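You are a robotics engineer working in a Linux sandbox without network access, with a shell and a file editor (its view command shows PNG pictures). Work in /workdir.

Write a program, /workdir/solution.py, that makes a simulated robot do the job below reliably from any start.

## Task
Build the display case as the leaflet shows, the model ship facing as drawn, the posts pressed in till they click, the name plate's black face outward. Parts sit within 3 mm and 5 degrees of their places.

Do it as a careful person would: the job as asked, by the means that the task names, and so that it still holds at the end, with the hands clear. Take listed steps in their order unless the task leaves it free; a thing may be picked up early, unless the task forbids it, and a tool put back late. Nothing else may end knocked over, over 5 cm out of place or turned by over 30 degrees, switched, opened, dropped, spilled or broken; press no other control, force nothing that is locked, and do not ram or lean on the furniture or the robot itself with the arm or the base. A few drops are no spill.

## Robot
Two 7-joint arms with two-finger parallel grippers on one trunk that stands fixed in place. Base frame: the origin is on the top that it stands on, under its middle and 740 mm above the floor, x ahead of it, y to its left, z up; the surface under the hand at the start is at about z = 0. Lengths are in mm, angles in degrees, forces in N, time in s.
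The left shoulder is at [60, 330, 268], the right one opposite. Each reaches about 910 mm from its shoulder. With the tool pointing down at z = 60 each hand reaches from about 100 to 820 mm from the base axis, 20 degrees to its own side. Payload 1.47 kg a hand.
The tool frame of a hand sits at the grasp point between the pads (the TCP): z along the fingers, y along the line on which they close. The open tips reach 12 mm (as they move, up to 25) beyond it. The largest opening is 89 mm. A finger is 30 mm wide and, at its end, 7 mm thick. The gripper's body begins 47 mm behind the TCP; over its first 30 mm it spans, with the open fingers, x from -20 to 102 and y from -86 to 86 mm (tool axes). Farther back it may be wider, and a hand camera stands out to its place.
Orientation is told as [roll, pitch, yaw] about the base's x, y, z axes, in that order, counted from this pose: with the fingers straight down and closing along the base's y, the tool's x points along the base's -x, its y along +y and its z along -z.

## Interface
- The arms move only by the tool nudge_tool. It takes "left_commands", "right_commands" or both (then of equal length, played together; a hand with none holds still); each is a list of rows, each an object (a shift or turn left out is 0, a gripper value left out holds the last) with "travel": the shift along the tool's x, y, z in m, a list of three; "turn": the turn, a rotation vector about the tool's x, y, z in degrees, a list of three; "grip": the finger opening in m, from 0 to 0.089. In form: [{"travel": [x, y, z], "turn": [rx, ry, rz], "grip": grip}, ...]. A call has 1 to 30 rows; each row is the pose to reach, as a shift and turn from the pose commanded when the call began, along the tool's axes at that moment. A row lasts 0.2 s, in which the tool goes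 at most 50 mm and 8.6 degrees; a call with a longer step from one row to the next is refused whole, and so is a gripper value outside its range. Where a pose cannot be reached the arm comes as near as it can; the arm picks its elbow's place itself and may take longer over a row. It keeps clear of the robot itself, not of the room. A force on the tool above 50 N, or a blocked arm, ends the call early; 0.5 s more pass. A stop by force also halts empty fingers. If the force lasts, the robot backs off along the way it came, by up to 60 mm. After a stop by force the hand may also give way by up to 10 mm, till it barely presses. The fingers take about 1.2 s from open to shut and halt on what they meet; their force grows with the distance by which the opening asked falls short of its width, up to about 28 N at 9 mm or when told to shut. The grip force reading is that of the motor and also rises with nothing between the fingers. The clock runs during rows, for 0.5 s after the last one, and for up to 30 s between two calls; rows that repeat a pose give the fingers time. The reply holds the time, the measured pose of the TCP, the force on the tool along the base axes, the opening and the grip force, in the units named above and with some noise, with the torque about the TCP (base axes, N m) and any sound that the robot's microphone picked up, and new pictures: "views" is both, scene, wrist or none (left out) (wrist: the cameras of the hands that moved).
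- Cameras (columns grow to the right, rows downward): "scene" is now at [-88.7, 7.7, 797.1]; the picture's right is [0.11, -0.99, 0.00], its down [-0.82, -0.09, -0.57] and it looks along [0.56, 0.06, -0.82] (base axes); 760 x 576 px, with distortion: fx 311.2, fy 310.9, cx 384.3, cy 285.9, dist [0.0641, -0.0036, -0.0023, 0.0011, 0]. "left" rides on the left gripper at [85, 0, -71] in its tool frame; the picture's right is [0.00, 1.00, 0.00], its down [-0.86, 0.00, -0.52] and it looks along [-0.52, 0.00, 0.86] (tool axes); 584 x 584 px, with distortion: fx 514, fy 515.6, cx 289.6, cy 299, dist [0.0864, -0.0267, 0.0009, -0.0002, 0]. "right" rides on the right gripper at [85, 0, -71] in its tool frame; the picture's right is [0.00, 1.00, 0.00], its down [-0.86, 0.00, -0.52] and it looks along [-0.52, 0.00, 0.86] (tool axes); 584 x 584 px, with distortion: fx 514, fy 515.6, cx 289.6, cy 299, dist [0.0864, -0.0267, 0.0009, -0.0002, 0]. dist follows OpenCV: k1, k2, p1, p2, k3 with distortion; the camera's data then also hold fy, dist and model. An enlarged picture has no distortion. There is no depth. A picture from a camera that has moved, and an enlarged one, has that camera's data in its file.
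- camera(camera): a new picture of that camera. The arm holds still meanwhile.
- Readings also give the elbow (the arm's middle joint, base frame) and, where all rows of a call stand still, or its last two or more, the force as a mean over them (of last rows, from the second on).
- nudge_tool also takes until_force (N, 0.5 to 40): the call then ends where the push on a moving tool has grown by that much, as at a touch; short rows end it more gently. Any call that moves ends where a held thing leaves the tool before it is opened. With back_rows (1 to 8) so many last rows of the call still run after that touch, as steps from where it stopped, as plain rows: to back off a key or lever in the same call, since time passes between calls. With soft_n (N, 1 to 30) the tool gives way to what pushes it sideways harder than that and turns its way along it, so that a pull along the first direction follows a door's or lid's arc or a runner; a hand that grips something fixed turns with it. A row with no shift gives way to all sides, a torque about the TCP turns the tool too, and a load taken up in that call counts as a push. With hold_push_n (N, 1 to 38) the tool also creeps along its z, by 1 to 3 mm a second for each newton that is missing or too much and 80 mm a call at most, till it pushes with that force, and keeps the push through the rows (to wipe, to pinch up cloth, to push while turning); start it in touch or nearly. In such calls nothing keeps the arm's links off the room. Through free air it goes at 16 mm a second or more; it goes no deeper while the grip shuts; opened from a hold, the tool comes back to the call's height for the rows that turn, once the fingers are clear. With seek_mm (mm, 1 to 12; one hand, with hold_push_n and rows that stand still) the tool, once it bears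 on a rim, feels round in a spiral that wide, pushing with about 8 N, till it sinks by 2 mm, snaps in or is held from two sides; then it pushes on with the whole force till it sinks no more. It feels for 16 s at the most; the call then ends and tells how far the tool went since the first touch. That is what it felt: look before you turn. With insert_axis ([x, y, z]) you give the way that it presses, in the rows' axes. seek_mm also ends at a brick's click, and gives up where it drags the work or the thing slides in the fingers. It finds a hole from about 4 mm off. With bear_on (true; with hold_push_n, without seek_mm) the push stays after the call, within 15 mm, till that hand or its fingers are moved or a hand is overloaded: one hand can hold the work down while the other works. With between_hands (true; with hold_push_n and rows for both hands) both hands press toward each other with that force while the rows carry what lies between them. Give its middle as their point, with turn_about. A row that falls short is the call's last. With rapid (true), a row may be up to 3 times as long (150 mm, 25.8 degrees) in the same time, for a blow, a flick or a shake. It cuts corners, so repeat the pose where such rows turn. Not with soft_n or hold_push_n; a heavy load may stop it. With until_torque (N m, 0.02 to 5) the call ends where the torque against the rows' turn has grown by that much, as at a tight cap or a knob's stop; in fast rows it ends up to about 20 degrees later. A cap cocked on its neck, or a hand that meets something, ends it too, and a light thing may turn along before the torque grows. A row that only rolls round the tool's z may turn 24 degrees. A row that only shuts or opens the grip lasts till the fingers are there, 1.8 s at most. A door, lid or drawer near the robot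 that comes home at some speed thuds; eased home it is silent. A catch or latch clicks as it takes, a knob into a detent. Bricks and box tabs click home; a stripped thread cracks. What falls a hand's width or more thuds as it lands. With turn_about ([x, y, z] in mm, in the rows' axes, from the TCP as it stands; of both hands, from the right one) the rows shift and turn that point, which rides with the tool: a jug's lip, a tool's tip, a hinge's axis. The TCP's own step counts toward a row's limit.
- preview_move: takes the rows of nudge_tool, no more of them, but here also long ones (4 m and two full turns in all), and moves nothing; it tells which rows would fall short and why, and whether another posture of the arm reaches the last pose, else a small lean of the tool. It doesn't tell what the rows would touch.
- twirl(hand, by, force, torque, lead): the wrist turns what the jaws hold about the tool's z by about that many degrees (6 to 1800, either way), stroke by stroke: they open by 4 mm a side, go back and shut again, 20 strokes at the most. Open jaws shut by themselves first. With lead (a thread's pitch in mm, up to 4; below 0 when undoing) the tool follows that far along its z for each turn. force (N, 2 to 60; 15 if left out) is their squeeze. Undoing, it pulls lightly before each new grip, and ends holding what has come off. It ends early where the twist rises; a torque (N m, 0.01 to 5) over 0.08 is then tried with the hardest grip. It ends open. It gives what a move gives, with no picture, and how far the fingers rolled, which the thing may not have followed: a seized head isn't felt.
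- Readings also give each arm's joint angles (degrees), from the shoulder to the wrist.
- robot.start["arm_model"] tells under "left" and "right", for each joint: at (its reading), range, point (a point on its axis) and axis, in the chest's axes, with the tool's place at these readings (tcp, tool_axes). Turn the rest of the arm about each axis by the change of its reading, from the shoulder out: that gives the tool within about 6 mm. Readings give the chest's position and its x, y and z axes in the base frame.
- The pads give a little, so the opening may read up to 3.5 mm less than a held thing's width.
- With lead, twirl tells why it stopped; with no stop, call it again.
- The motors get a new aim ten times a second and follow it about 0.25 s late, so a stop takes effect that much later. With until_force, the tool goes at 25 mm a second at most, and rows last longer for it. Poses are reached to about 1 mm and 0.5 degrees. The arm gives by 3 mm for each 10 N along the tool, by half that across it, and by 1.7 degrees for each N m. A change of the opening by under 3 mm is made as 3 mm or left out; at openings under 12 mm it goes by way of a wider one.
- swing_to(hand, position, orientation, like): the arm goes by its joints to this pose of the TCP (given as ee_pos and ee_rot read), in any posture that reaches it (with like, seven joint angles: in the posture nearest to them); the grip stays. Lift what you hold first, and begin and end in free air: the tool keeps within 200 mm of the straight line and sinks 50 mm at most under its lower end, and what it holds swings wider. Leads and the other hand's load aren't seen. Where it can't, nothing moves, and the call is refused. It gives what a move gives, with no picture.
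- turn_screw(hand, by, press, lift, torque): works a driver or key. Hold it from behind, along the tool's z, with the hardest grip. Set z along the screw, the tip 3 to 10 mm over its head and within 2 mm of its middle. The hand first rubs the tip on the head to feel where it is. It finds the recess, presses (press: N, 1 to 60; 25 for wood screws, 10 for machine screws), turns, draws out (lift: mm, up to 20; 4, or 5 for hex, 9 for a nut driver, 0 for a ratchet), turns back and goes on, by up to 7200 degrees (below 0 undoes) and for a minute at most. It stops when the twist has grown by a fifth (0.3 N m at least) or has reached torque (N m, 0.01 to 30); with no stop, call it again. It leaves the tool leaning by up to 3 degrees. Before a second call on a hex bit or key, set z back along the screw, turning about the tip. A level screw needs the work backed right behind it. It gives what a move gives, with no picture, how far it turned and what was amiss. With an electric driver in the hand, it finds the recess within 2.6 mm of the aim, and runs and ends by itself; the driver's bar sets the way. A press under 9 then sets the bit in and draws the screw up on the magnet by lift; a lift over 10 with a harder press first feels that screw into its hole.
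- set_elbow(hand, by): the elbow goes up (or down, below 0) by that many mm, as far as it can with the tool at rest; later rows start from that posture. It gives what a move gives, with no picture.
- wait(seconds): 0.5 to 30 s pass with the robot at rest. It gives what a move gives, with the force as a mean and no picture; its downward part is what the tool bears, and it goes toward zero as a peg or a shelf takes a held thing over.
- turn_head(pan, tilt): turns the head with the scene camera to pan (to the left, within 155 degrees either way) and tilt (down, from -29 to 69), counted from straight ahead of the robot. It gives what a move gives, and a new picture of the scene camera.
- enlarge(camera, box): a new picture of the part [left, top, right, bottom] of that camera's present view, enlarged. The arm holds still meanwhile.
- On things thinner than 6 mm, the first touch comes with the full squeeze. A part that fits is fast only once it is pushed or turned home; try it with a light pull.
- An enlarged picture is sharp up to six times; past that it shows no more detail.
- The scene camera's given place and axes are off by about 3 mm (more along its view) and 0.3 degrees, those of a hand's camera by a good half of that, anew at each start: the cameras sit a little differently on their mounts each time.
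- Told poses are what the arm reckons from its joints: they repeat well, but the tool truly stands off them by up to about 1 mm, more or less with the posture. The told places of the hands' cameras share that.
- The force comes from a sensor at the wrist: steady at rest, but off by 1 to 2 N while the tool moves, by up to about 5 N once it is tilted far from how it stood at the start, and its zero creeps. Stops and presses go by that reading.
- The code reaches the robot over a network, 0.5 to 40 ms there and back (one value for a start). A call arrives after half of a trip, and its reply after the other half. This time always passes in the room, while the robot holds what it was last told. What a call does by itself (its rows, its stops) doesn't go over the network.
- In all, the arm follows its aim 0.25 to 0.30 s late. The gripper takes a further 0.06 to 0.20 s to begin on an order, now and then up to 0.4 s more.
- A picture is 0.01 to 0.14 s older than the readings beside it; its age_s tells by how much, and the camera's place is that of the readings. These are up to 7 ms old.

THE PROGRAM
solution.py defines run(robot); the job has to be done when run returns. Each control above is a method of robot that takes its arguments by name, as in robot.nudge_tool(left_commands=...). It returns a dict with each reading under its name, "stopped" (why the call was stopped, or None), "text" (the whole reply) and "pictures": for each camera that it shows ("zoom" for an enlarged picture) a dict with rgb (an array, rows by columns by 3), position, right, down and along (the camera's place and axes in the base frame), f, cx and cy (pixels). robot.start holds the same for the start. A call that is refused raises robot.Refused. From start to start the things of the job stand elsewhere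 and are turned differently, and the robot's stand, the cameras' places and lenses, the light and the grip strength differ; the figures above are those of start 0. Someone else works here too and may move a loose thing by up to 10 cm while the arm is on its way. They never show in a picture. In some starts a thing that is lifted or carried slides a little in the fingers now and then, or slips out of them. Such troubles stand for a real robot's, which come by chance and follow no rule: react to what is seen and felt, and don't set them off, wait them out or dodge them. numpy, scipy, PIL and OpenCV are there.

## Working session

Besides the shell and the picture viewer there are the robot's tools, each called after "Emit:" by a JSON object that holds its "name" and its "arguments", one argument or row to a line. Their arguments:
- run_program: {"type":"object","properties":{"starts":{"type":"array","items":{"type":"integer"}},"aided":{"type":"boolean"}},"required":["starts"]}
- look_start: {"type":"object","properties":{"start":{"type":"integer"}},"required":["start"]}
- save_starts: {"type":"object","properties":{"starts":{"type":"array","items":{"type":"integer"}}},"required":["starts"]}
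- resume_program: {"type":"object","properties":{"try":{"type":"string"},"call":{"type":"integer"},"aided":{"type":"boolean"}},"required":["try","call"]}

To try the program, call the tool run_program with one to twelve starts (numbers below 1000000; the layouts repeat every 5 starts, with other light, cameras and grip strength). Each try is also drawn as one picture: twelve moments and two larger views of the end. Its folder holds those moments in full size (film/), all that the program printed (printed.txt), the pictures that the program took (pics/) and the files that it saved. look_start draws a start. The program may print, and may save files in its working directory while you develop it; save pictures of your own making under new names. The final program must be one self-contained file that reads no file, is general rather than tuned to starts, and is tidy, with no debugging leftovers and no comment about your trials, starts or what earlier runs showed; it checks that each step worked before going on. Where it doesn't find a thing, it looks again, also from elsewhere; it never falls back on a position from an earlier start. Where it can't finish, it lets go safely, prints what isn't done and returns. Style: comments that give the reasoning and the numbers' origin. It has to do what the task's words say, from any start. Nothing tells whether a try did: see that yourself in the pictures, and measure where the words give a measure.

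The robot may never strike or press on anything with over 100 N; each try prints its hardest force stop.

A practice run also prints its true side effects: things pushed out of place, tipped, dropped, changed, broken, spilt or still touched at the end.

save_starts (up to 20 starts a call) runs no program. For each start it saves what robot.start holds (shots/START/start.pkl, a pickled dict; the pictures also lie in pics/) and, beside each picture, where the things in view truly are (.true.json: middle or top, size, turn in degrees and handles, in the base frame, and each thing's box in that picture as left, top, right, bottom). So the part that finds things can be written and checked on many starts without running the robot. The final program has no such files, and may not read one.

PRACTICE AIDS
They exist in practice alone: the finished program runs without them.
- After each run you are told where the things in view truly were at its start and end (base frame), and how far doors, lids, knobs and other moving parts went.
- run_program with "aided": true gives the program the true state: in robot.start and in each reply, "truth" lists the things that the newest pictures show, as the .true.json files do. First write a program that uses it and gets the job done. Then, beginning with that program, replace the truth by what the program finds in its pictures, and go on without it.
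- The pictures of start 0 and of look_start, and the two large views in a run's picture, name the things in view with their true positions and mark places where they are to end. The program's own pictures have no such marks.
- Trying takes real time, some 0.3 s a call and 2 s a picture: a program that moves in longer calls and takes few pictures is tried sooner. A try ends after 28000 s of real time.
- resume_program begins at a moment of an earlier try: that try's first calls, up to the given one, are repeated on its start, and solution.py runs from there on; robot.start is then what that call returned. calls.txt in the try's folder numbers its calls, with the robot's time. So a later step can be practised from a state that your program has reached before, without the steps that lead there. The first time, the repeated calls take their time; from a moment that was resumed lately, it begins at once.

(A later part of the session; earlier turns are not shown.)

```bash
cd /workdir; cat dev/t.py; cat /tmp/f1.py; cat /tmp/g1.py; cat dev/mont.py; cat dev/p3_see.py
```

```text
import sys,glob,pickle,json,time
sys.path.insert(0,"/workdir/dev")
for f in ('p1_geom','p2_arm','p3_see','p4_parts','p5_job','p6_rescue'):
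    try: exec(open(f'/workdir/dev/{f}.py').read())
    except FileNotFoundError: pass
np.set_printoptions(precision=2,suppress=True,linewidth=160)
def ld(f):
    if f.endswith('.png'): f=f[:-4]
    try: p=pickle.load(open(f+'.pk','rb'))
    except FileNotFoundError:
        try: return pickle.load(open(f+'.pkl','rb'))
        except FileNotFoundError: p={k:(np.array(v) if isinstance(v,list) else v) for k,v in json.load(open(f+'.json')).items()}
    p['rgb']=cv2.imread(f+'.png')[:,:,::-1].copy(); return p
def six(T): return np.r_[T[:3,3],turn_of(T)]
def draw(view,T,shape,k=2,im=None,crop=None,col=(0,255,255)):
    if im is None: im=cv2.resize(np.clip(view.rgb[:,:,::-1],0,255).astype(np.uint8),None,fx=k,fy=k,interpolation=cv2.INTER_CUBIC)
    pts,al=edge_points(view,T,shape)
    if len(pts)==0: return im
    uv,n,s=edge_match(view,T,pts,al,1.5); p=view.pixels(apply(T,pts)); ok=(np.abs(((uv-p)*n).sum(1))<0.9)&(s>FAINT)
    for q,o in zip((p+0.5)*k-0.5,ok): cv2.circle(im,tuple(int(x) for x in np.round(q*16)),14,col if o else (0,0,255),-1,cv2.LINE_AA,4)
    if crop is not None:
        lo=np.maximum(p.min(0)-crop,0)*k; hi=(p.max(0)+crop)*k; im=im[int(lo[1]):int(hi[1]),int(lo[0]):int(hi[0])]
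    return im
def resid(views,T,shape,reach=2.5):
    """mean miss in mm for each model edge"""
    for view in views:
        eye=apply(inv(T),view.eye); edges,sol=shape(eye)
        for a,b in edges:
            pts,al=edge_points(view,T,lambda e:([(a,b)],sol))
            if len(pts)<2: continue
            uv,n,s=edge_match(view,T,pts,al,reach); p=view.pixels(apply(T,pts)); m=((uv-p)*n).sum(1)
            g=np.array([((view.pixels(apply(T,pts+e*.1))-p)*n).sum(1).mean()/.1 for e in np.eye(3)])
            k=np.argmax(np.abs(g[:2])); print(a,b,'n',len(pts),'d%s %.2f'%('xy'[k],np.median(m)/g[k]),'dz %.1f'%(np.median(m)/g[2]),'s %.3f sd %.2f'%(np.median(s),m.std()))
def tile(ims,out,cols,size):
    o=[]
    for i in ims:
        k=min(size[0]/i.shape[1],size[1]/i.shape[0]); j=cv2.resize(i,None,fx=k,fy=k,interpolation=cv2.INTER_AREA if k<1 else cv2.INTER_CUBIC)
        c=np.zeros((size[1],size[0],3),np.uint8); j=j[:size[1],:size[0]]; c[:j.shape[0],:j.shape[1]]=j; o.append(c)
    while len(o)%cols: o.append(o[0]*0)
    cv2.imwrite(out,np.vstack([np.hstack(o[i:i+cols]) for i in range(0,len(o),cols)]))
def pv(v): return dict(position=v.T[:3,3],right=v.T[:3,0],down=v.T[:3,1],along=v.T[:3,2],f=v.f[0],fy=v.f[1],cx=v.centre[0],cy=v.centre[1],dist=v.dist,rgb=np.clip(v.rgb,0,255).astype(np.uint8))
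def ray(v,uv):
    x=(np.array(uv,float)-v.centre)/v.f
    if v.dist is not None: x=cv2.undistortPoints(np.array([[uv]],float),np.array([[v.f[0],0,v.centre[0]],[0,v.f[1],v.centre[1]],[0,0,1]]),np.array(v.dist))[0,0]
    return v.T[:3,:3]@np.r_[x,1]
def tri(pairs):
    A=np.zeros((3,3)); b=np.zeros(3)
    for v,uv in pairs:
        d=ray(v,uv); d/=np.linalg.norm(d); M=np.eye(3)-np.outer(d,d); A+=M; b+=M@v.eye
    return np.linalg.solve(A,b)
def onz(v,uv,z):
    d=ray(v,uv); return v.eye+d*(z-v.eye[2])/d[2]
def shots(run,pat):
    """saved wrist pictures of a run whose tag matches"""
    out=[]
    for f in sorted(glob.glob(f'/workdir/runs/{run}/v*.pk')):
        p=pickle.load(open(f,'rb'))
        if re.search(pat,p['tag']): out.append(f[:-3])
    return out
def truths(p,name): return [upright(t['centre'][0],t['centre'][1],t['foot_top_z'][0],t['yaw']) for t in p['truth'] or [] if t['name']==name]
def bgr(p): return p['rgb'][:,:,::-1].copy()
def wv(f):
    p=ld(f); v=View(p)
    v.T=v.T@p['fix'] if 'fix' in p else p['cam']
    v.blockers=fingers(p['T'],p['w']); return p,v
def near(p,name,to=None):
    ts=truths(p,name); to=p['T'][:3,3] if to is None else to
    return min(ts,key=lambda T:np.linalg.norm(T[:2,3]-to[:2])) if ts else None
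def survey(items,shape,reach=2.0,minn=3):
    """per model edge: least-squares shift across it, over many (view,T)"""
    acc={}
    for view,T in items:
        edges,sol=shape(apply(inv(T),view.eye))
        for a,b in edges:
            pts,al=edge_points(view,T,lambda e:([(a,b)],sol))
            if len(pts)<2: continue
            uv,n,s=edge_match(view,T,pts,al,reach); p=view.pixels(apply(T,pts)); m=((uv-p)*n).sum(1)
            g=np.array([((view.pixels(apply(T,pts+e*.1))-p)*n).sum(1).mean()/.1 for e in np.eye(3)])
            acc.setdefault(tuple(np.round(np.r_[a,b],1)),[]).append((g,np.median(m),np.median(s)))
    for k,l in sorted(acc.items()):
        if len(l)<minn: continue
        G=np.array([x[0] for x in l]); m=np.array([x[1] for x in l]); w=np.ones(len(m))
        for i in range(5):
            d=np.linalg.solve(G.T@(G*w[:,None])+np.eye(3)*.3,G.T@(w*m)); r=m-G@d; w=1/(1+(r/.5)**2)
        print(' '.join('%g'%x for x in k[:3]),'|',' '.join('%g'%x for x in k[3:]),' n',len(l),'d',d.round(1),'r %.1f s %.3f'%(np.median(np.abs(r)),np.median([x[2] for x in l])))
RUNS=['011_start%d'%i for i in range(5,11)]+['010_start%d'%i for i in (1,2,3,4)]
def start_truth(n):
    out=[]
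    for k in (n%5,n%5+5,n%5+10,n%5+15):
        for c in ('scene','left','right'):
            j=json.load(open(f'/workdir/shots/{k}/pics/000_{c}.true.json')); out+=j if isinstance(j,list) else j.get('things',j.get('truth'))
    return {'truth':out}
def load(p):
    th=[B.plinth,B.post_tray,B.pane_tray,*B.parts]
    W=[p['world'][t.name+str(i)] for i,t in enumerate(th)]
    for t,T in zip(th[:3],W): t.local=T
    for t,T in zip(th[3:],W[3:]):
        t.holder,t.local=None,T
        if T is None: continue
        for h in th[:3]:
            L=inv(h.T)@T
            if (np.abs(L[:2,3])<h.top[:2]).all() and T[2,3]<(110 if t.name=='lid' else 23) and not (h is not B.plinth and t.name in('ship','lid')): t.holder,t.local=h,L

def drops(pat='.',runs='017'):
    """groups of pictures of dropped parts: (run, tag, index, files)"""
    out=[]
    for d in sorted(glob.glob(f'/workdir/runs/{runs}_*')):
        cur=None
        for l in open(d+'/log.txt'):
            if l.startswith('# ') and not l.startswith('#  '):
                cur=None; m=re.match(r'# lost (.*) (\d+) (\w+) h=(\d+)',l)
                if m and re.search(pat,l): cur=[d.split('/')[-1],m.group(1),int(m.group(2)),m.group(3),int(m.group(4)),[]]; out.append(cur)
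            elif cur and ' camera ' in l: cur[-1].append('%s/v%03d'%(d,int(l.split()[0])))
    return [o for o in out if o[-1]]
TN={'ship':'model ship','post':'corner post','lid':'case lid'}
def lost_truth(o):
    best=None
    for f in o[-1]:
        p=pickle.load(open(f+'.pk','rb')); at=[W for n,W in p['world'].items() if n==o[1]+str(o[2]+3)][0][:3,3]
        for t in p['truth']:
            if t['name']==TN.get(o[1],o[1]):
                k=np.linalg.norm(np.array(t['centre'][:2])-at[:2])-(60 if t['tilt']>5 and o[3]=='drop' else 0)
                if best is None or k<best[0]: best=(k,t,at)
    return best and best[1:]
exec(open('/workdir/dev/t.py').read())
class Rb: pass
r1=lambda v: np.round(v,1).tolist()
hs=lambda s,h: 'w%g %s at %s z %s x %s area %d'%(h.width,'final' if h.final else '',r1(h.T[:3,3]),np.round(h.T[:3,2],2).tolist(),np.round(h.T[:3,0],2).tolist(),s.contact(h))
def finds(run):
    """(name, files) for each find of a run"""
    out=[];cur=None
    for l in open(f'/workdir/runs/{run}/log.txt'):
        if l.startswith('# ') and not l.startswith('#  '):
            cur=None
            if l.startswith('# find'): cur=[l[7:].strip(),[]]; out.append(cur)
        elif cur and ' camera ' in l and "scene" not in l: cur[1].append('/workdir/runs/%s/v%03d'%(run,int(l.split()[0])))
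    return out
def setup(run,k,i,n=3):
    global B
    Rb.start=pickle.load(open('/workdir/shots/%d/start.pkl'%(int(run.split('start')[1])%5),'rb')); B=Builder(Rb)
    name,fs=finds(run)[k]; p=ld(fs[0]); load(p); part=B.parts[i]; assert part.name==name
    part.holder,part.local=None,p['world'][name+str(i+3)]; B.arm=B.arms[1]; R=Rescue(B,part); vs=[]
    for f in fs[:n]:
        v=wv(f)[1]; v.doubt=0; v.blockers+=[box for thing in R.others for box in set_at(thing.T,thing.solids,-1)]; vs.append(v)
    tr={(tuple(t['centre']),t['tilt']) for f in fs[:n] for t in ld(f)['truth'] if t['name']==TN.get(name,name)}
    return R,vs,apply(part.T,part.middle)*(1,1,0),tr,fs
if __name__=='__main__':
    R,vs,spot,tr,fs=setup('025_start5',1,6); print(tr,spot)
    ims=[bgr(ld(f)) for f in fs[:3]]
    R,vs,spot,tr,fs=setup('025_start2',1,6); print(tr,spot)
    tile(ims+[bgr(ld(f)) for f in fs[:3]],'/tmp/a.png',3,(480,480))
    p=ld(shots('025_start4','carry star')[0]); print([(t['centre'],t['tilt'],t['yaw']) for t in p['truth'] if 'backdrop' in t['name']],apply(p['world']['star backdrop8'],(0,0,45)))
__name__='x'; exec(open('/tmp/f1.py').read())
run,k,i=sys.argv[1],int(sys.argv[2]),int(sys.argv[3])
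R,vs,spot,tr,fs=setup(run,k,i); t0=time.time(); part=R.part
err=lambda T: min(np.linalg.norm(apply(T,R.part.middle)-c) for c,_ in tr) if tr else -1
h0=hunt
def hunt(*a,**k):
    r=h0(*a,**k); print('rough near truth:',[(j,round(err(T)),round(R.footing(T,5),1)) for j,T in enumerate(r) if err(T)<12]); return r
F=sorted(R.search(vs,spot),key=lambda f:-f[1])
print(run,tr,' '.join('%.2f/%.0f'%(s,err(T)) for T,s in F[:6]),'%.0fs'%(time.time()-t0),flush=True)
if part.colours: print([round(part.colours(vs,T),2) for T,s in F[:6]])
import sys,cv2,numpy as np
def mont(files,out,cols,size=None,flip=False):
    ims=[cv2.imread(f) if isinstance(f,str) else f for f in files]
    if flip: ims=[i[::-1,::-1] for i in ims]
    if size is None: size=(ims[0].shape[1],ims[0].shape[0])
    ims=[cv2.resize(i,size,interpolation=cv2.INTER_AREA if i.shape[1]>size[0] else cv2.INTER_CUBIC) for i in ims]
    while len(ims)%cols: ims.append(np.zeros_like(ims[0]))
    cv2.imwrite(out,np.vstack([np.hstack(ims[i:i+cols]) for i in range(0,len(ims),cols)]))
if __name__=='__main__':
    out,cols,sz=sys.argv[1],int(sys.argv[2]),sys.argv[3]
    flip=sz.endswith('f'); sz=sz.rstrip('f')
    size=None if sz=='0' else tuple(int(x) for x in sz.split('x')) if 'x' in sz else (int(sz),int(sz))
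    mont(sys.argv[4:],out,cols,size,flip)
# ---------------------------------------------------------------- fitting edges to pictures

class View:
    """A picture with its camera."""

    def __init__(self, picture):
        axes = np.array([picture["right"], picture["down"], picture["along"]], float).T
        self.T = pose(picture["position"], Rotation.from_matrix(axes).as_matrix())
        self.f = np.array([picture["f"], picture.get("fy") or picture["f"]])
        self.centre = np.array([picture["cx"], picture["cy"]])
        self.dist = picture.get("dist")
        self.doubt = 5.0        # mm by which the camera may stand off its told place, along its view
        self.blockers = []      # boxes in the base frame that hide what lies behind
        self.rgb = cv2.GaussianBlur(np.asarray(picture["rgb"], np.float32), (0, 0), 0.6)
        self.flows = {}

    @property
    def eye(self):
        return self.T[:3, 3]

    def pixels(self, points, T=None):
        p = apply(inv(self.T if T is None else T), points)
        depth = np.maximum(p[..., 2], 1.0)
        x, y = np.clip(p[..., 0] / depth, -2, 2), np.clip(p[..., 1] / depth, -2, 2)
        if self.dist is not None:
            k1, k2, p1, p2 = self.dist[:4]
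            r = x * x + y * y
            s = 1 + k1 * r + k2 * r * r
            x, y = (x * s + 2 * p1 * x * y + p2 * (r + 2 * x * x),
                    y * s + p1 * (r + 2 * y * y) + 2 * p2 * x * y)
        return np.stack([x, y], -1) * self.f + self.centre

    def shows(self, points, margin=4, blockers=()):
        """Which points lie in the picture, with nothing known in front of them."""
        uv = self.pixels(points)
        seen = ((uv >= margin) & (uv <= np.array(self.rgb.shape[1::-1]) - 1 - margin)).all(-1)
        rays = np.reshape(points - self.eye, (-1, 3)).T
        for T, *corners in [*self.blockers, *blockers]:
            a, b = (np.array(corners) - (self.eye - T[:3, 3]) @ T[:3, :3])[..., None] / (T[:3, :3].T @ rays + 1e-9)
            enter, leave = np.minimum(a, b).max(0), np.maximum(a, b).min(0)
            seen &= ~((enter < leave) & (enter < 1) & (leave > 0)).reshape(seen.shape)
        return seen

    def slopes(self, blur):
        """The picture's edges as vectors of twice their angle, so that light-dark equals dark-light."""
        level = cv2.GaussianBlur(np.log(self.rgb + 20), (0, 0), blur)
        dx, dy = (cv2.Sobel(level, -1, *d) / 8 for d in ((1, 0), (0, 1)))
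        return np.dstack([(dx * dx - dy * dy).mean(2), (2 * dx * dy).mean(2)])

    def flow(self):
        """The slopes, with strong and faint edges counting nearly alike."""
        flow = self.slopes(0.7)
        size = np.linalg.norm(flow, axis=2, keepdims=True) + 1e-12
        return flow / size * np.sqrt(size) / (np.sqrt(size) + 3 * FAINT)

    def blurred_flow(self, blur):
        if blur not in self.flows:
            self.flows[blur] = cv2.GaussianBlur(self.flow, (0, 0), blur)
        return self.flows[blur]

    def tinted(self):
        """The view without its brightness and with its tints six times as strong.

        Shadows and the racks' edges fade from it, and a clear pane stands out."""
        view = copy.copy(self)
        view.__dict__.pop("flow", None)
        view.flows = {}
        level = cv2.GaussianBlur(np.log(self.rgb + 20), (0, 0), 1.0)
        view.rgb = 500 * np.exp(6 * (level - level.mean(2, keepdims=True)))
        return view

    def sample(self, uv, picture=None):
        grid = np.asarray(uv, np.float32).reshape(len(uv), -1, 2)
        values = cv2.remap(self.rgb if picture is None else picture, grid[..., 0], grid[..., 1], cv2.INTER_LINEAR,
                           borderMode=cv2.BORDER_REPLICATE)
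        return values.reshape(np.shape(uv)[:-1] + (-1,))


def ring(points):
    return [(np.array(a, float), np.array(b, float)) for a, b in zip(points, [*points[1:], points[0]])]


def frame_edges(x, y, half_x, half_y, z):
    return ring([(x + sx * half_x, y + sy * half_y, z) for sx, sy in ((-1, -1), (1, -1), (1, 1), (-1, 1))])


def box_edges(low, high, eye, outline_only=False):
    """The edges of a box that face the eye (given in the box's frame)."""
    bounds, edges = np.array([low, high], float), []
    facing = np.array([eye < bounds[0], eye > bounds[1]])
    for i, j in ((1, 2), (2, 0), (0, 1)):
        for si in (0, 1):
            for sj in (0, 1):
                faces = int(facing[si, i]) + int(facing[sj, j])
                if faces == 1 or (faces == 2 and not outline_only):
                    ends = bounds.copy()
                    ends[:, i], ends[:, j] = bounds[si, i], bounds[sj, j]
                    edges.append((ends[0], ends[1]))
    return edges


def edge_points(view, T, shape, spacing=5.0):
    """Points along the shape's visible edges, some pixels apart, with the edges' directions.
< truncated lines 281-284 >
...s, solids = shape(apply(inv(T), view.eye))
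    edges = np.reshape(edges, (-1, 2, 3))
    lengths = np.linalg.norm(np.diff(view.pixels(apply(T, edges)), axis=1), axis=(1, 2))
    counts = np.minimum(lengths / spacing, 16).astype(int)
    a, b = np.repeat(edges, counts, axis=0).swapaxes(0, 1)
    points = a + (b - a) * np.array([(i + 1) / (n + 1) for n in counts for i in range(n)])[:, None]
    along = (b - a) / np.linalg.norm(b - a, axis=1, keepdims=True)
    # A solid is shrunk by 0.4 mm, or it would hide its own edges.
    own = [(T, np.array(low) + 0.4, np.array(high) - 0.4) for low, high in solids]
    seen = view.shows(apply(T, points), blockers=own)
    return points[seen], along[seen]


def projected(view, T, points, along):
    """The points' pixels, with the picture's directions along and across their edges."""
    uv = view.pixels(apply(T, points))
    tangent = view.pixels(apply(T, points + 0.5 * along)) - uv
    tangent /= np.linalg.norm(tangent, axis=1, keepdims=True) + 1e-9
    return uv, tangent, tangent[:, ::-1] * (1, -1)


def edge_match(view, T, points, along, reach):
    """For each model point the best picture edge across it: pixel, normal and strength."""
    uv, tangent, normal = projected(view, T, points, along)
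    steps = np.arange(-np.ceil(reach) - 1.5, np.ceil(reach) + 1.6, 0.5)
    grid = (uv[:, None, None] + steps[None, :, None, None] * normal[:, None, None]
            + np.arange(-2, 3)[None, None, :, None] * tangent[:, None, None])
    profile = view.sample(grid).mean(2)
    # Relative to the brightness an edge is equally strong in any light; 20 tames grain in the dark.
    profile /= profile.mean(1, keepdims=True) + 20
    slope = np.sqrt(((profile[:, 3:] - profile[:, :-3]) ** 2).mean(-1)) / 1.5
    steps = (steps[3:] + steps[:-3]) / 2
    peak = (slope[:, 1:-1] >= slope[:, :-2]) & (slope[:, 1:-1] > slope[:, 2:])
    worth = peak * np.sqrt(slope[:, 1:-1]) * np.exp(-0.5 * (steps[1:-1] / reach) ** 2)
    k, i = worth.argmax(1) + 1, np.arange(len(uv))
    left, top, right = slope[i, k - 1], slope[i, k], slope[i, k + 1]
    across = steps[k] + 0.25 * (right - left) / np.maximum(2 * top - left - right, 1e-6) * peak.any(1)
    return uv + across[:, None] * normal, normal, top * peak.any(1)


FAINT = 0.012       # least slope of an edge (share of the brightness per pixel); grain stays under it


def fit(views, T, shape, freedom, reaches=(5, 3, 2, 1.5), pivot=np.eye(4), lens=(0,) * 6, trust=0.0):
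    """Shift and turn T till the shape's edges lie on those in the pictures.

    freedom and lens are the expected sizes of the six corrections to the thing (in the frame
    pivot, which is given in the thing's) and to the camera's mount; reaches are the pixels to
    search in each round. Gives the pose, its support from 0 to 1, and the mount's correction.
    trust is the support that counts for a way of shifting of which the pictures show nothing."""
    sigma = np.array([*freedom, *lens], float)
    free, x = np.flatnonzero(sigma), np.zeros(12)

    def placed(x):
        return T @ pivot @ offset(x[:6]) @ inv(pivot)

    def misses(x):
        return np.concatenate([
            ((view.pixels(apply(placed(x), points), view.T @ offset(x[6:])) - uv) * normal).sum(1)
            for view, points, uv, normal, _ in matches])

    for reach in reaches:
        matches = []
        for view in views:
            moved = copy.copy(view)
            moved.T = view.T @ offset(x[6:])
            points, along = edge_points(moved, placed(x), shape)
            if len(points):
                matches.append((view, points, *edge_match(moved, placed(x), points, along, reach)))
        if sum(len(m[1]) for m in matches) < 12:
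            return T, trust, np.eye(4)
        strength = np.concatenate([m[4] for m in matches])
        miss = misses(x)
        J = np.array([(misses(x + 0.01 * np.eye(12)[k]) - miss) / 0.01 for k in free]).T
        step = np.zeros(len(free))
        for scale in np.array([1.0, 0.6, 0.35, 0.25, 0.25]) * reach:
            # Neighbouring points err alike, so each counts as if good to 1.5 px only.
            weight = np.minimum(strength / (4 * FAINT), 1) / (1 + ((miss + J @ step) / scale) ** 2) / 1.5 ** 2
            step = -np.linalg.solve(J.T @ (J * weight[:, None]) + np.diag(sigma[free] ** -2.0),
                                    J.T @ (weight * miss) + x[free] / sigma[free] ** 2)
        x[free] += step
    # The support is the share of points borne out, taken for the way of shifting that has least:
    # a thing that was pushed lengthwise still has its long edges in place.
    near = max(0.9, 0.25 * views[0].f[0] / np.linalg.norm(placed(x)[:3, 3] - views[0].eye))    # pixels, or 0.25 mm
    borne = (np.abs(miss + J @ step) < near) * np.clip((strength - FAINT) / (2 * FAINT), 0, 1)
    ways = J[:, :2] / (np.linalg.norm(J[:, :2], axis=1, keepdims=True) + 1e-9)
    shares = np.linalg.solve(ways.T @ ways + 2 * np.eye(2), ways.T @ (ways * borne[:, None]) + 2 * trust * np.eye(2))
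    return placed(x), np.linalg.eigvals(shares).real.min(), offset(x[6:])


def likeness(view, T, shape, shifts=np.zeros((1, 3))):
    """For each shift of T, how well (0 to 1) the picture's edges run along the shape's."""
    points, along = edge_points(view, T, shape, spacing=4.0)
    if not len(points):
        return np.zeros(len(shifts))
    nx, ny = projected(view, T, points, along)[2].T
    flow = view.sample(view.pixels(apply(T, points) + shifts[:, None]), view.flow)
    return np.maximum(flow[..., 0] * (nx * nx - ny * ny) + flow[..., 1] * 2 * nx * ny, 0).mean(1)


def sweep(view, poses, shape, ways, count=4):
    """The likeliest places of the shape: any of the poses, shifted by up to both ways (vectors, mm) to and fro."""
    step = 1.5 * np.linalg.norm(poses[0][:3, 3] - view.eye) / view.f[0]      # an edge is some 3 pixels wide
    shares = [np.linspace(-1, 1, 2 * int(np.ceil(np.linalg.norm(way) / step)) + 1) for way in ways]
    shifts = np.stack(np.meshgrid(*shares), -1).reshape(-1, 2) @ np.array(ways, float)
    scores = np.array([likeness(view, T, shape, shifts) for T in poses])
    best = []
    for _ in range(count):
        i, j = np.unravel_index(scores.argmax(), scores.shape)
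        best.append(shifted(poses[i], shifts[j]))
        scores[:, np.linalg.norm(shifts - shifts[j], axis=1) < 2.5 * step] = -1
    return best


def rectangles(view, half_x, half_y, z, middle, radius, count):
    """Likely poses (foot at height 0) of a level rectangle at height z, within radius of middle.

    The picture is redrawn as seen from above; for each turn the edges along the four sides of
    the rectangle are summed at all places at once."""
    span = radius + np.hypot(half_x, half_y)
    cell = max(span / 250, min(half_y / 8, 2.0))
    n = int(span / cell)
    steps = np.arange(-n, n + 1) * cell
    x, y = np.meshgrid(steps, steps)
    points = np.stack([x + middle[0], y + middle[1], np.full_like(x, z)], -1)
    shown = cv2.erode(view.shows(points).astype(np.float32), np.ones((3, 3)))
    plan = cv2.GaussianBlur(np.log(view.sample(view.pixels(points)) + 20), (0, 0), 0.8)
    found = []
    for yaw in np.arange(0, 90, 2.5):
        M = cv2.getRotationMatrix2D((n, n), float(yaw), 1)
        known, level = (cv2.warpAffine(a, M, x.shape) for a in (shown, plan))
        dx, dy = (np.sqrt(cv2.transform(cv2.Sobel(level, -1, *d) ** 2, np.ones((1, 3)) / 3)) / 8
                  for d in ((1, 0), (0, 1)))
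        # Edges count up to a slope of 0.05 a cell, so that a long faint one outweighs a short bright one.
        across_x = cv2.dilate(np.clip((dx - dy) / 0.05, 0, 1) * known, np.ones((1, 3)))
        across_y = cv2.dilate(np.clip((dy - dx) / 0.05, 0, 1) * known, np.ones((3, 1)))
        for a, b, quarter in ((half_x, half_y, 0), (half_y, half_x, 90)):
            a, b = round(a / cell), round(b / cell)

            def round_the_sides(of_x, of_y):
                of_x, of_y = cv2.blur(of_x, (1, 2 * b + 1)), cv2.blur(of_y, (2 * a + 1, 1))
                return (np.roll(of_x, a, 1) + np.roll(of_x, -a, 1) + np.roll(of_y, b, 0) + np.roll(of_y, -b, 0))

            score = round_the_sides(across_x, across_y) / (round_the_sides(known, known) + 1)
            score[np.hypot(x, y) > radius] = 0
            for _ in range(2):
                i, j = np.unravel_index(score.argmax(), score.shape)
                place = turned((0, 0, yaw))[:2, :2] @ (steps[j], steps[i]) + middle[:2]
                found.append((score[i, j], upright(*place, 0, yaw + quarter)))
                score[max(i - b // 2, 0):i + b // 2, max(j - b // 2, 0):j + b // 2] = 0
    best = []
    for score, T in sorted(found, key=lambda f: -f[0]):
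        if score > 0 and len(best) < count and all(
                gap(T, B)[0] > 5 * cell or abs(wrap(yaw_of(T) - yaw_of(B), 180)) > 9 for B in best):
            best.append(T)
    return best


def strange_edges(view, slopes, known):
    """The slopes as unit vectors, at 0.4 of that where they run along an edge of a known (pose, shape)."""
    flow = cv2.GaussianBlur(slopes, (0, 0), 1.0)
    flow /= np.linalg.norm(flow, axis=2, keepdims=True) + 2 * FAINT ** 2
    expected = np.zeros_like(flow)
    for T, shape in known:
        for a, b in shape(apply(inv(T), view.eye))[0]:
            uv = view.pixels(apply(T, np.linspace(a, b, 6)))
            angle = 2 * np.arctan2(*(uv[-1] - uv[0])[::-1])
            cv2.polylines(expected, [np.int32(uv.round())], False, (-np.cos(angle), -np.sin(angle)), 5)
    return cv2.GaussianBlur(flow * (1 - 0.6 * np.maximum((flow * expected).sum(2, keepdims=True), 0)), (0, 0), 1.3)


def edge_field(views, flows, points):
    """For each point in space a matrix M: d M d tells how well the pictures show an edge of direction d there."""
    def outer(a, b):
        return np.float32(a[..., :, None] * b[..., None, :]).reshape(*a.shape[:-1], 9)

    field, seen = 0, 1.0
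    for view, flow in zip(views, flows):
        ray = points - view.eye
        down = np.cross(ray, view.T[:3, 0])
        right = np.cross(down, ray)
        down, right = (way / np.linalg.norm(way, axis=-1, keepdims=True) for way in (down, right))
        shown = view.shows(points)[..., None]
        flow = view.sample(view.pixels(points), flow) * shown
        field = (field + flow[..., :1] * (outer(down, down) - outer(right, right))
                 - 2 * flow[..., 1:] * outer(right, down))
        seen = seen + shown
    return np.float32(field / seen)


def hunt(views, flows, shape, middle, attitudes, around, radius=105.0, count=120):
    """Likely poses of a shape that lies in one of the attitudes, with its middle within radius of around.

    Space is cut into cells of 3 mm. For each attitude the field is summed along the shape's edges,
    at all places at once that have its lowest point up to 27 mm over the table."""
    cell, levels, pad = 3.0, 10, 30
    n = int(radius / cell)
    steps = np.arange(-n - pad, n + pad + 1) * cell
    z, x, y = np.meshgrid(np.arange(levels + 2 * pad) * cell, steps + around[0], steps + around[1], indexing="ij")
    grid = np.stack([x, y, z], -1)
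    field = np.array([edge_field(views, flows, layer) for layer in grid])
    best = np.zeros((levels + pad, 2 * n + 1, 2 * n + 1), np.float32)
    which = np.zeros(best.shape, int)
    for k, R in enumerate(attitudes):
        cells = {}      # by the direction of the edge that runs through them
        for view in views:
            for a, b in (np.array(shape(R.T @ (view.eye - around) + middle)[0]) - middle) @ R.T / cell:
                length = np.linalg.norm(b - a)
                shares = np.linspace(0, 1, 2 * int(np.clip(length / 2, 1, 10)) + 1)[1::2, None]
                way = tuple((np.outer(b - a, b - a).ravel() / length ** 2).round(2))
                cells.setdefault(way, set()).update(map(tuple, np.int32((a + (b - a) * shares).round()).tolist()))
        heights = [h for group in cells.values() for _, _, h in group]
        low, score = -min(heights), 0
        for way, group in cells.items():
            along = np.tensordot(field[:levels + low + max(heights)], np.float32(way), 1)
            total = sum(along[low + h:, pad + i:, pad + j:][:levels, :2 * n + 1, :2 * n + 1] for i, j, h in group)
            # A geometric mean, so that edges of all directions must be there, not just a long line.
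            score = score + np.log(np.maximum(total / len(group), 0) + 0.02) * len(group) ** 0.5
        score = np.exp(score / sum(len(group) ** 0.5 for group in cells.values()))
        which[low:low + levels][score > best[low:low + levels]] = k
        best[low:low + levels] = np.maximum(best[low:low + levels], score)
    best *= 1 - 0.3 * np.hypot(*np.meshgrid(steps[pad:-pad], steps[pad:-pad])) / radius     # in doubt, the nearer one
    found = []
    for _ in range(count):
        h, i, j = np.unravel_index(best.argmax(), best.shape)
        found.append(pose(grid[h, pad + i, pad + j], attitudes[which[h, i, j]]) @ pose(-middle))
        best[max(h - 2, 0):h + 3, max(i - 2, 0):i + 3, max(j - 2, 0):j + 3] = 0
    return found


def hone(views, T, shape, middle, spread):
    """A fit that is free in all six ways, from a pose that may be off by spread (mm and degrees).

    fit alone would take a neighbouring edge for the right one. So random poses are tried first,
    in rounds that narrow down, on pictures that get sharper."""
    random = np.random.default_rng(0)
    for scale in 0.7 ** np.arange(6):
        tries = random.normal(size=(400, 6)) * spread * scale
        axes = T[:3, :3] @ turned(tries[:, 3:])
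        score = np.zeros(len(tries))
        for view in views:
            points, along = edge_points(view, T, shape)
            if len(points):
                nx, ny = projected(view, T, points, along)[2].T
                uv = view.pixels((points - middle) @ axes.swapaxes(1, 2) + apply(T, middle) + tries[:, None, :3])
                flow = view.sample(uv, view.blurred_flow(2.5 * scale))
                score += (flow[..., 0] * (nx * nx - ny * ny) + flow[..., 1] * 2 * nx * ny).sum(1)
        step = tries[np.argsort(-score)[:4]].mean(0)
        T = pose(apply(T, middle) + step[:3], T[:3, :3] @ turned(step[3:])) @ pose(-middle)
    return fit(views, T, shape, (2, 2, 2, 3, 3, 3), (3, 2, 1.5), inv(T) @ pose(apply(T, middle)))[:2]


def glassiness(views, T, shape, middle):
    """The share of the outline where tinted views are as much bluer within as a clear pane makes them.

    That is by about 0.3; a green tray on the table differs by 1.6."""
    steps = [0.0]
    for view in views:
        points, along = edge_points(view, T, shape)
        if len(points):
            uv, _, normal = projected(view, T, points, along)
            inward = 2.5 * normal * np.sign(((view.pixels(apply(T, middle)) - uv) * normal).sum(1, keepdims=True))
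            steps += list(np.log(view.sample(uv + inward) / view.sample(uv - inward)) @ (-1, 0, 1))
    return np.mean(np.abs(np.array(steps) - 0.45) < 0.35)
```

```bash
cd /workdir; for s in 9 6 11; do dev/rs 031_start$s | cut -c1-170 | head -40; done
```

```text
== 031_start9

DROP 70
FOUND narrow pane home mid [444.0,-222.6,53.2] z [0.0,0.0,1.0] TRUE [444.0,-222.0,53.0] tilt 0
DROP 98
FOUND wide pane  mid [455.7,-221.3,22.3] z [1.0,-0.01,0.0] TRUE [456.0,-220.0,23.0] tilt 90
PLAN 402 right lean 50 w3  at [-73.6,0.0,75.0] area 260 scoop 1
MISHAP the fingers closed to 0.0 mm,not on the wide pane
FOUND wide pane  mid [457.7,-211.8,22.6] z [-1.0,-0.0,0.0] TRUE [458.0,-211.0,23.0] tilt 90
PLAN 447 right lean 60 w3  at [-73.6,0.0,0.0] area 130 scoop 1
MISHAP the fingers closed to 0.0 mm,not on the wide pane
FOUND wide pane  mid [452.2,-224.9,22.3] z [1.0,-0.08,0.0] TRUE [453.0,-224.0,23.0] tilt 90
PLAN 396 right lean 50 w3  at [73.6,0.0,75.0] area 260 scoop 1
MISHAP the fingers closed to 0.0 mm,not on the wide pane
FOUND wide pane  mid [453.1,-235.4,21.5] z [1.0,-0.09,0.0] TRUE [453.0,-235.0,23.0] tilt 90
PLAN 405 right lean 50 w3  at [-73.6,0.0,75.0] area 260 scoop 1
MISHAP the fingers closed to 0.0 mm,not on the wide pane
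FOUND wide pane  mid [453.8,-227.3,21.9] z [1.0,-0.08,0.0] TRUE [454.0,-226.0,23.0] tilt 90
PLAN 404 right lean 50 w3  at [-73.6,0.0,60.0] area 260 scoop 1
MISHAP the fingers closed to 0.0 mm,not on the wide pane
FOUND wide pane  mid [454.1,-218.6,22.1] z [-1.0,0.07,-0.0] TRUE [454.0,-218.0,23.0] tilt 90
PLAN 403 right lean 50 w3  at [73.6,0.0,45.0] area 260 scoop 1
MISHAP the fingers closed to 0.0 mm,not on the wide pane
FOUND wide pane  mid [454.2,-209.5,22.4] z [-1.0,0.07,-0.0] TRUE [454.0,-209.0,23.0] tilt 90
PLAN 369 right lean 60 w3  at [-73.6,0.0,15.0] area 260 scoop 1
MISHAP stopped in row 24 (right hand): the arm was blocked (upper arm on something outside); the commanded pose is now the measured one
FOUND wide pane  mid [454.2,-209.5,22.6] z [1.0,-0.07,0.0] TRUE [454.0,-209.0,23.0] tilt 90
PLAN 426 right lean 40 w3  at [73.6,0.0,75.0] area 260 scoop 1
MISHAP the fingers closed to 0.0 mm,not on the wide pane
FOUND wide pane  mid [454.7,-213.7,22.2] z [1.0,-0.08,0.0] TRUE [454.0,-213.0,23.0] tilt 90
PLAN 479 right lean 40 w3  at [-77.6,0.0,60.0] area 156 scoop 1
MISHAP the fingers closed to 0.0 mm,not on the wide pane
FOUND wide pane  mid [454.4,-213.8,22.6] z [-1.0,0.08,0.0] TRUE [454.0,-213.0,23.0] tilt 90
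PLAN 428 right lean 60 w3  at [-73.6,0.0,15.0] area 260 scoop 1
MISHAP stopped in row 24 (right hand): the arm was blocked (upper arm on something outside); the commanded pose is now the measured one
FOUND wide pane  mid [454.4,-213.8,22.3] z [-1.0,0.08,-0.0] TRUE [454.0,-213.0,23.0] tilt 90
PLAN 481 right lean 40 w3  at [77.6,0.0,60.0] area 156 scoop 1
MISHAP the fingers closed to 0.0 mm,not on the wide pane
FOUND wide pane  mid [454.2,-213.2,22.4] z [-1.0,0.08,-0.0] TRUE [454.0,-213.0,23.0] tilt 90
PLAN 483 right lean 40 w3  at [77.6,0.0,30.0] area 156 scoop 1
== 031_start6

MISHAP stopped in row 6 (left hand): the held thing left the tool; the commanded pose is now the measured one
FOUND post  mid [400.6,185.4,63.4] z [-0.0,-0.0,1.0] TRUE [401.0,185.0,63.0] tilt 0
PLAN 22 left lean 0 w14 final at [0.0,0.0,92.0] area 350  0
DROP 109
FOUND star backdrop  mid [164.5,60.7,14.7] z [0.79,-0.54,0.31] TRUE [165.0,60.0,15.0] tilt 108
drag star backdrop [50.0,73.6,0.0]
FOUND star backdrop  mid [194.9,134.2,12.1] z [0.81,-0.53,0.25] TRUE [195.0,134.0,13.0] tilt 104
PLAN 483 left lean 50 w3  at [30.0,0.0,109.1] area 156 scoop 2
MISHAP the fingers closed to 0.0 mm,not on the star backdrop
FOUND star backdrop  mid [182.5,143.0,7.1] z [-0.85,0.51,-0.13] TRUE [183.0,142.0,8.0] tilt 97
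PLAN 495 right lean 40 w3  at [-45.0,0.0,-19.1] area 156 scoop 1
MISHAP the fingers closed to 0.0 mm,not on the star backdrop
FOUND star backdrop  mid [179.0,145.8,7.6] z [0.86,-0.5,0.12] TRUE [179.0,145.0,7.0] tilt 97
PLAN 596 left lean 40 w3  at [45.0,0.0,109.1] area 156 scoop 2
MISHAP the fingers closed to 0.0 mm,not on the star backdrop
FOUND star backdrop  mid [174.5,148.5,6.4] z [0.86,-0.5,0.11] TRUE [175.0,148.0,7.0] tilt 96
PLAN 636 left lean 40 w3  at [45.0,0.0,109.1] area 156 scoop 2
MISHAP the fingers closed to 0.0 mm,not on the star backdrop
FOUND star backdrop  mid [172.3,150.0,6.3] z [0.87,-0.49,0.11] TRUE [172.0,149.0,7.0] tilt 96
PLAN 637 left lean 40 w3  at [45.0,0.0,109.1] area 156 scoop 2
MISHAP the fingers closed to 0.0 mm,not on the star backdrop
FOUND star backdrop  mid [168.4,152.1,5.8] z [-0.88,0.47,-0.1] TRUE [169.0,151.0,7.0] tilt 96
hopeless the star backdrop lies where the fingers cannot get hold of it
MISHAP the star backdrop lies where the fingers cannot get hold of it
== 031_start11

DROP 63
FOUND narrow pane  mid [371.9,-58.3,18.0] z [-0.76,0.52,0.39] TRUE [372.0,-59.0,19.0] tilt 113
PLAN 144 right lean 7 w77  at [0.0,10.2,22.0] area 73  1 >
DROP 52
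FOUND wide pane  mid [163.9,74.3,13.6] z [0.81,-0.51,0.27] TRUE [164.0,74.0,14.0] tilt 106
drag wide pane [27.4,40.6,0.0]
FOUND wide pane  mid [182.3,113.6,12.2] z [0.81,-0.53,0.25] TRUE [183.0,113.0,13.0] tilt 104
PLAN 483 left lean 50 w3  at [45.0,0.0,109.1] area 156 scoop 2
MISHAP the fingers closed to 0.0 mm,not on the wide pane
FOUND wide pane  mid [170.2,121.4,7.5] z [0.86,-0.48,0.14] TRUE [171.0,121.0,8.0] tilt 97
drag wide pane [16.2,24.0,0.0]
FOUND wide pane  mid [182.7,145.2,7.3] z [0.87,-0.48,0.14] TRUE [183.0,145.0,8.0] tilt 97
PLAN 516 left lean 40 w3  at [45.0,0.0,109.1] area 156 scoop 2
MISHAP the fingers closed to 0.0 mm,not on the wide pane
FOUND wide pane  mid [176.7,148.7,6.4] z [0.87,-0.47,0.12] TRUE [177.0,148.0,7.0] tilt 96
PLAN 577 left lean 40 w3  at [45.0,0.0,109.1] area 156 scoop 2
MISHAP the fingers closed to 0.0 mm,not on the wide pane
FOUND wide pane  mid [170.4,152.8,6.0] z [0.89,-0.45,0.11] TRUE [171.0,152.0,7.0] tilt 96
hopeless the wide pane lies where the fingers cannot get hold of it
MISHAP the wide pane lies where the fingers cannot get hold of it
```

```bash
cd /workdir; dev/lg runs/031_start9 . 190 | awk '/^# take_up wide/{f=1;n++} /^# find/{f=0} f&&n<=3' | grep -vE '^[0-9]+ (wait|camer)' | head -60
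```

```text
# take_up wide pane
350 r  n=1 [0.0,0.0,0.0] g=0.027 | p=[449.1,-260.0,259.5] r=[-0.2,0.1,80.2] F=[0.0,0.3,0.4] M=[-0.04,0.02,0.02] w=26.8 gf=0.1  
351 swing r {'hand': 'right'} | p=[484.3,-331.1,299.7] r=[50.1,0.1,-0.9] F=[-1.3,0.0,0.4] M=[-0.09,-0.14,-0.14] w=26.8 gf=0.1  
352 r {'until_force': 6} n=23 [-0.4,-170.0,141.9] | p=[484.6,-331.6,78.3] r=[49.7,0.0,-0.5] F=[-1.2,0.3,0.8] M=[-0.16,-0.15,-0.12] w=26.8 gf=0.0  
353 r {'until_force': 6} n=12 [0.3,0.2,55.3] | p=[484.7,-289.1,43.2] r=[49.7,0.0,-0.4] F=[-1.6,0.2,0.6] M=[-0.11,-0.19,-0.18] w=26.8 gf=0.0  
354 r {'until_force': 3} n=4 [-0.1,-0.1,5.1] | p=[485.1,-284.9,39.9] r=[49.7,0.0,-0.5] F=[-1.4,0.1,0.7] M=[-0.12,-0.17,-0.14] w=26.8 gf=0.1  
355 r {'until_force': 8} n=11 [0.0,75.1,-27.4] | p=[485.0,-258.1,114.2] r=[49.9,0.1,-0.7] F=[-1.2,0.0,0.7] M=[-0.11,-0.15,-0.12] w=26.8 gf=0.1  
356 r  n=1 [0.0,0.0,0.0] g=0.0 | p=[484.9,-258.3,115.1] r=[49.9,0.1,-0.7] F=[-1.1,0.1,0.8] M=[-0.13,-0.14,-0.11] w=0.0 gf=22.7  
#  MISHAP the fingers closed to 0.0 mm,not on the wide pane
# recover wide pane
357 r  n=1 [0.0,0.0,0.0] g=0.023 | p=[484.9,-258.3,115.1] r=[49.9,0.1,-0.7] F=[-1.4,0.3,0.8] M=[-0.16,-0.17,-0.15] w=22.8 gf=0.0  
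358 r  n=8 [0.2,0.1,-60.5] | p=[484.3,-305.1,153.8] r=[49.9,0.1,-0.7] F=[-1.1,-0.1,0.8] M=[-0.12,-0.14,-0.12] w=22.8 gf=0.2  
359 r  n=7 [0.2,112.0,-94.1] | p=[484.5,-304.8,300.1] r=[49.9,0.1,-0.7] F=[-1.2,0.0,0.6] M=[-0.11,-0.14,-0.12] w=22.8 gf=0.1  
360 swing r {'hand': 'right'} | p=[449.4,-419.9,330.1] r=[0.0,0.0,-180.0] F=[0.0,0.3,0.4] M=[-0.04,0.0,0.03] w=22.8 gf=0.1  
# take_up wide pane
380 r  n=1 [0.0,0.0,0.0] g=0.027 | p=[451.2,-250.7,260.1] r=[-0.1,0.1,80.2] F=[0.0,0.5,0.4] M=[-0.07,0.0,0.03] w=26.8 gf=0.0  
381 swing r {'hand': 'right'} | p=[503.1,-93.2,299.9] r=[59.8,-0.3,-179.9] F=[0.4,-0.7,0.7] M=[0.17,0.05,-0.03] w=26.8 gf=0.0  
382 r {'until_force': 6} n=24 [0.8,-199.7,116.3] | p=[504.1,-94.1,70.7] r=[60.2,0.5,179.9] F=[0.4,-0.6,0.6] M=[0.16,0.05,-0.04] w=26.8 gf=0.1  ['the right upper arm leant on something,up to 
383 r {'until_force': 6} n=12 [-1.4,-1.9,55.2] | p=[502.8,-140.8,40.7] r=[60.2,0.4,-180.0] F=[0.5,-0.5,0.6] M=[0.15,0.06,-0.06] w=26.8 gf=0.1  ['the right upper arm leant on something,up to 
384 r {'until_force': 3} n=4 [-0.1,0.3,4.9] | p=[502.4,-145.2,38.6] r=[60.2,0.4,-180.0] F=[0.3,-0.7,0.5] M=[0.15,0.04,-0.03] w=26.8 gf=0.2  ['the right upper arm leant on something,up to 27 
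385 r {'until_force': 8} n=11 [0.1,58.6,-15.7] | p=[502.5,-161.3,96.0] r=[60.2,-0.1,180.0] F=[0.3,-0.5,0.6] M=[0.14,0.05,-0.02] w=26.8 gf=0.1  ['the right upper arm leant on something,up to 
386 r  n=1 [0.0,0.0,0.0] g=0.0 | p=[502.6,-161.5,96.0] r=[60.3,-0.1,180.0] F=[0.2,-0.5,0.4] M=[0.13,0.04,0.0] w=0.0 gf=23.0  ['hardest press of base,trunk or arm so far: 49 N']
#  MISHAP the fingers closed to 0.0 mm,not on the wide pane
# recover wide pane
387 r  n=1 [0.0,0.0,0.0] g=0.023 | p=[502.6,-161.5,96.0] r=[60.3,-0.1,180.0] F=[0.1,-0.3,0.6] M=[0.14,0.04,0.0] w=22.8 gf=0.0  ['hardest press of base,trunk or arm so far: 49 N']
388 r  n=7 [0.0,-1.0,-59.1] | p=[501.9,-109.1,124.9] r=[60.2,0.0,180.0] F=[0.4,-0.3,0.4] M=[0.1,0.04,-0.04] w=22.8 gf=0.0  ['hardest press of base,trunk or arm so far: 49 N']
389 r  n=8 [-0.1,151.6,-86.4] | p=[502.1,-108.6,299.7] r=[60.2,0.0,180.0] F=[0.2,-0.4,0.5] M=[0.12,0.02,-0.02] w=22.8 gf=0.1  ['hardest press of base,trunk or arm so far: 49 N']
390 swing r {'hand': 'right'} | p=[450.0,-420.2,330.1] r=[0.0,-0.1,-180.0] F=[0.0,0.6,0.3] M=[-0.09,0.01,0.02] w=22.8 gf=0.0  ['hardest press of base,trunk or arm so far: 49 N']
# take_up wide pane
410 r  n=1 [0.0,0.0,0.0] g=0.027 | p=[445.4,-264.0,259.6] r=[-0.1,-0.2,80.1] F=[0.1,0.2,0.1] M=[-0.01,0.01,0.02] w=26.8 gf=0.1  ['hardest press of base,trunk or arm so far: 49 N']
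411 swing r {'hand': 'right'} | p=[489.9,-117.8,300.1] r=[50.0,-0.1,175.8] F=[0.4,-0.7,-0.1] M=[0.08,0.06,-0.04] w=26.8 gf=0.1  ['hardest press of base,trunk or arm so far: 49 N']
412 r {'until_force': 6} n=23 [0.9,-169.9,142.7] | p=[491.1,-118.2,77.6] r=[50.1,0.0,175.7] F=[0.5,-0.3,0.4] M=[0.1,0.05,-0.05] w=26.8 gf=0.2  ['hardest press of base,trunk or arm so far: 49
413 r {'until_force': 6} n=11 [-0.7,0.2,54.5] | p=[487.2,-159.8,42.8] r=[50.1,-0.2,175.5] F=[1.4,-0.2,0.2] M=[0.09,0.09,-0.14] w=26.8 gf=0.0  ['hardest press of base,trunk or arm so far: 49 
414 r {'until_force': 3} n=4 [0.0,0.1,5.0] | p=[486.9,-164.0,39.9] r=[50.0,-0.2,175.5] F=[1.5,0.0,0.9] M=[0.12,0.14,-0.13] w=26.8 gf=0.1  ['hardest press of base,trunk or arm so far: 49 N']
415 r {'until_force': 8} n=11 [-0.0,75.1,-27.4] | p=[484.7,-190.9,114.9] r=[50.1,-0.1,175.7] F=[0.5,-0.5,0.3] M=[0.11,0.06,-0.06] w=26.8 gf=0.0  ['hardest press of base,trunk or arm so far: 
416 r  n=1 [0.0,0.0,0.0] g=0.0 | p=[484.8,-190.8,114.9] r=[50.0,-0.1,175.7] F=[0.4,-0.3,0.2] M=[0.09,0.04,-0.03] w=0.0 gf=23.0  ['hardest press of base,trunk or arm so far: 49 N']
#  MISHAP the fingers closed to 0.0 mm,not on the wide pane
# recover wide pane
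417 r  n=1 [0.0,0.0,0.0] g=0.023 | p=[484.8,-190.9,114.9] r=[50.0,-0.1,175.7] F=[0.4,-0.4,0.1] M=[0.09,0.04,-0.03] w=22.8 gf=0.1  ['hardest press of base,trunk or arm so far: 49 N']
418 r  n=8 [0.0,-0.0,-60.1] | p=[488.1,-145.0,153.8] r=[50.0,-0.1,175.7] F=[0.8,-0.5,0.3] M=[0.11,0.08,-0.07] w=22.8 gf=0.0  ['hardest press of base,trunk or arm so far: 49 N']
419 r  n=7 [-0.2,112.2,-94.1] | p=[488.2,-145.2,300.6] r=[50.0,-0.1,175.7] F=[0.6,-0.5,0.1] M=[0.1,0.07,-0.06] w=22.8 gf=0.1  ['hardest press of base,trunk or arm so far: 49 N']
420 swing r {'hand': 'right'} | p=[450.5,-418.7,329.9] r=[0.0,-0.1,-179.9] F=[0.0,0.2,0.3] M=[-0.02,0.0,0.02] w=22.8 gf=0.0  ['hardest press of base,trunk or arm so far: 49 N']
```

```bash
cd /workdir; for d in runs/02[0-9]_* runs/03*; do [ -f $d/log.txt ] && dev/lg $d 'PLAN|MISHAP|^# (pass_on|carry)' 150 | grep -A1 scoop | sed "s|^|${d##*/} |" | sed -E 's/ z \[[^]]*\] x \[[^]]*\]//' ; done | grep -v -- '--$' | grep -v '031_start9\|031_start6\|031_start11' | cut -c1-150
```

```text
022_start1 #  PLAN right lean 50 w3  at [45.0,0.0,-15.1] area 260 scoop True
022_start1 #  MISHAP row 1 steps farther than a row can; nothing moved
022_start5 #  PLAN right lean 60 w3  at [60.0,0.0,99.1] area 184 scoop True
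022_start5 # pass_on wide pane
025_start1 #  PLAN 422 right lean 50 w3  at [-45.0,0.0,-15.1] area 260 scoop 1
025_start1 #  MISHAP the fingers closed to 0.0 mm,not on the wide pane
025_start1 #  PLAN 423 right lean 60 w3  at [45.0,0.0,99.1] area 416 scoop 3
025_start1 # pass_on wide pane
028_start1 #  PLAN 427 left lean 50 w3  at [-0.0,0.0,105.1] area 260 scoop 2
028_start1 # pass_on wide pane
028_start3 #  PLAN 450 right lean 40 w3  at [45.0,0.0,105.1] area 260 scoop 2
028_start3 # pass_on wide pane
```

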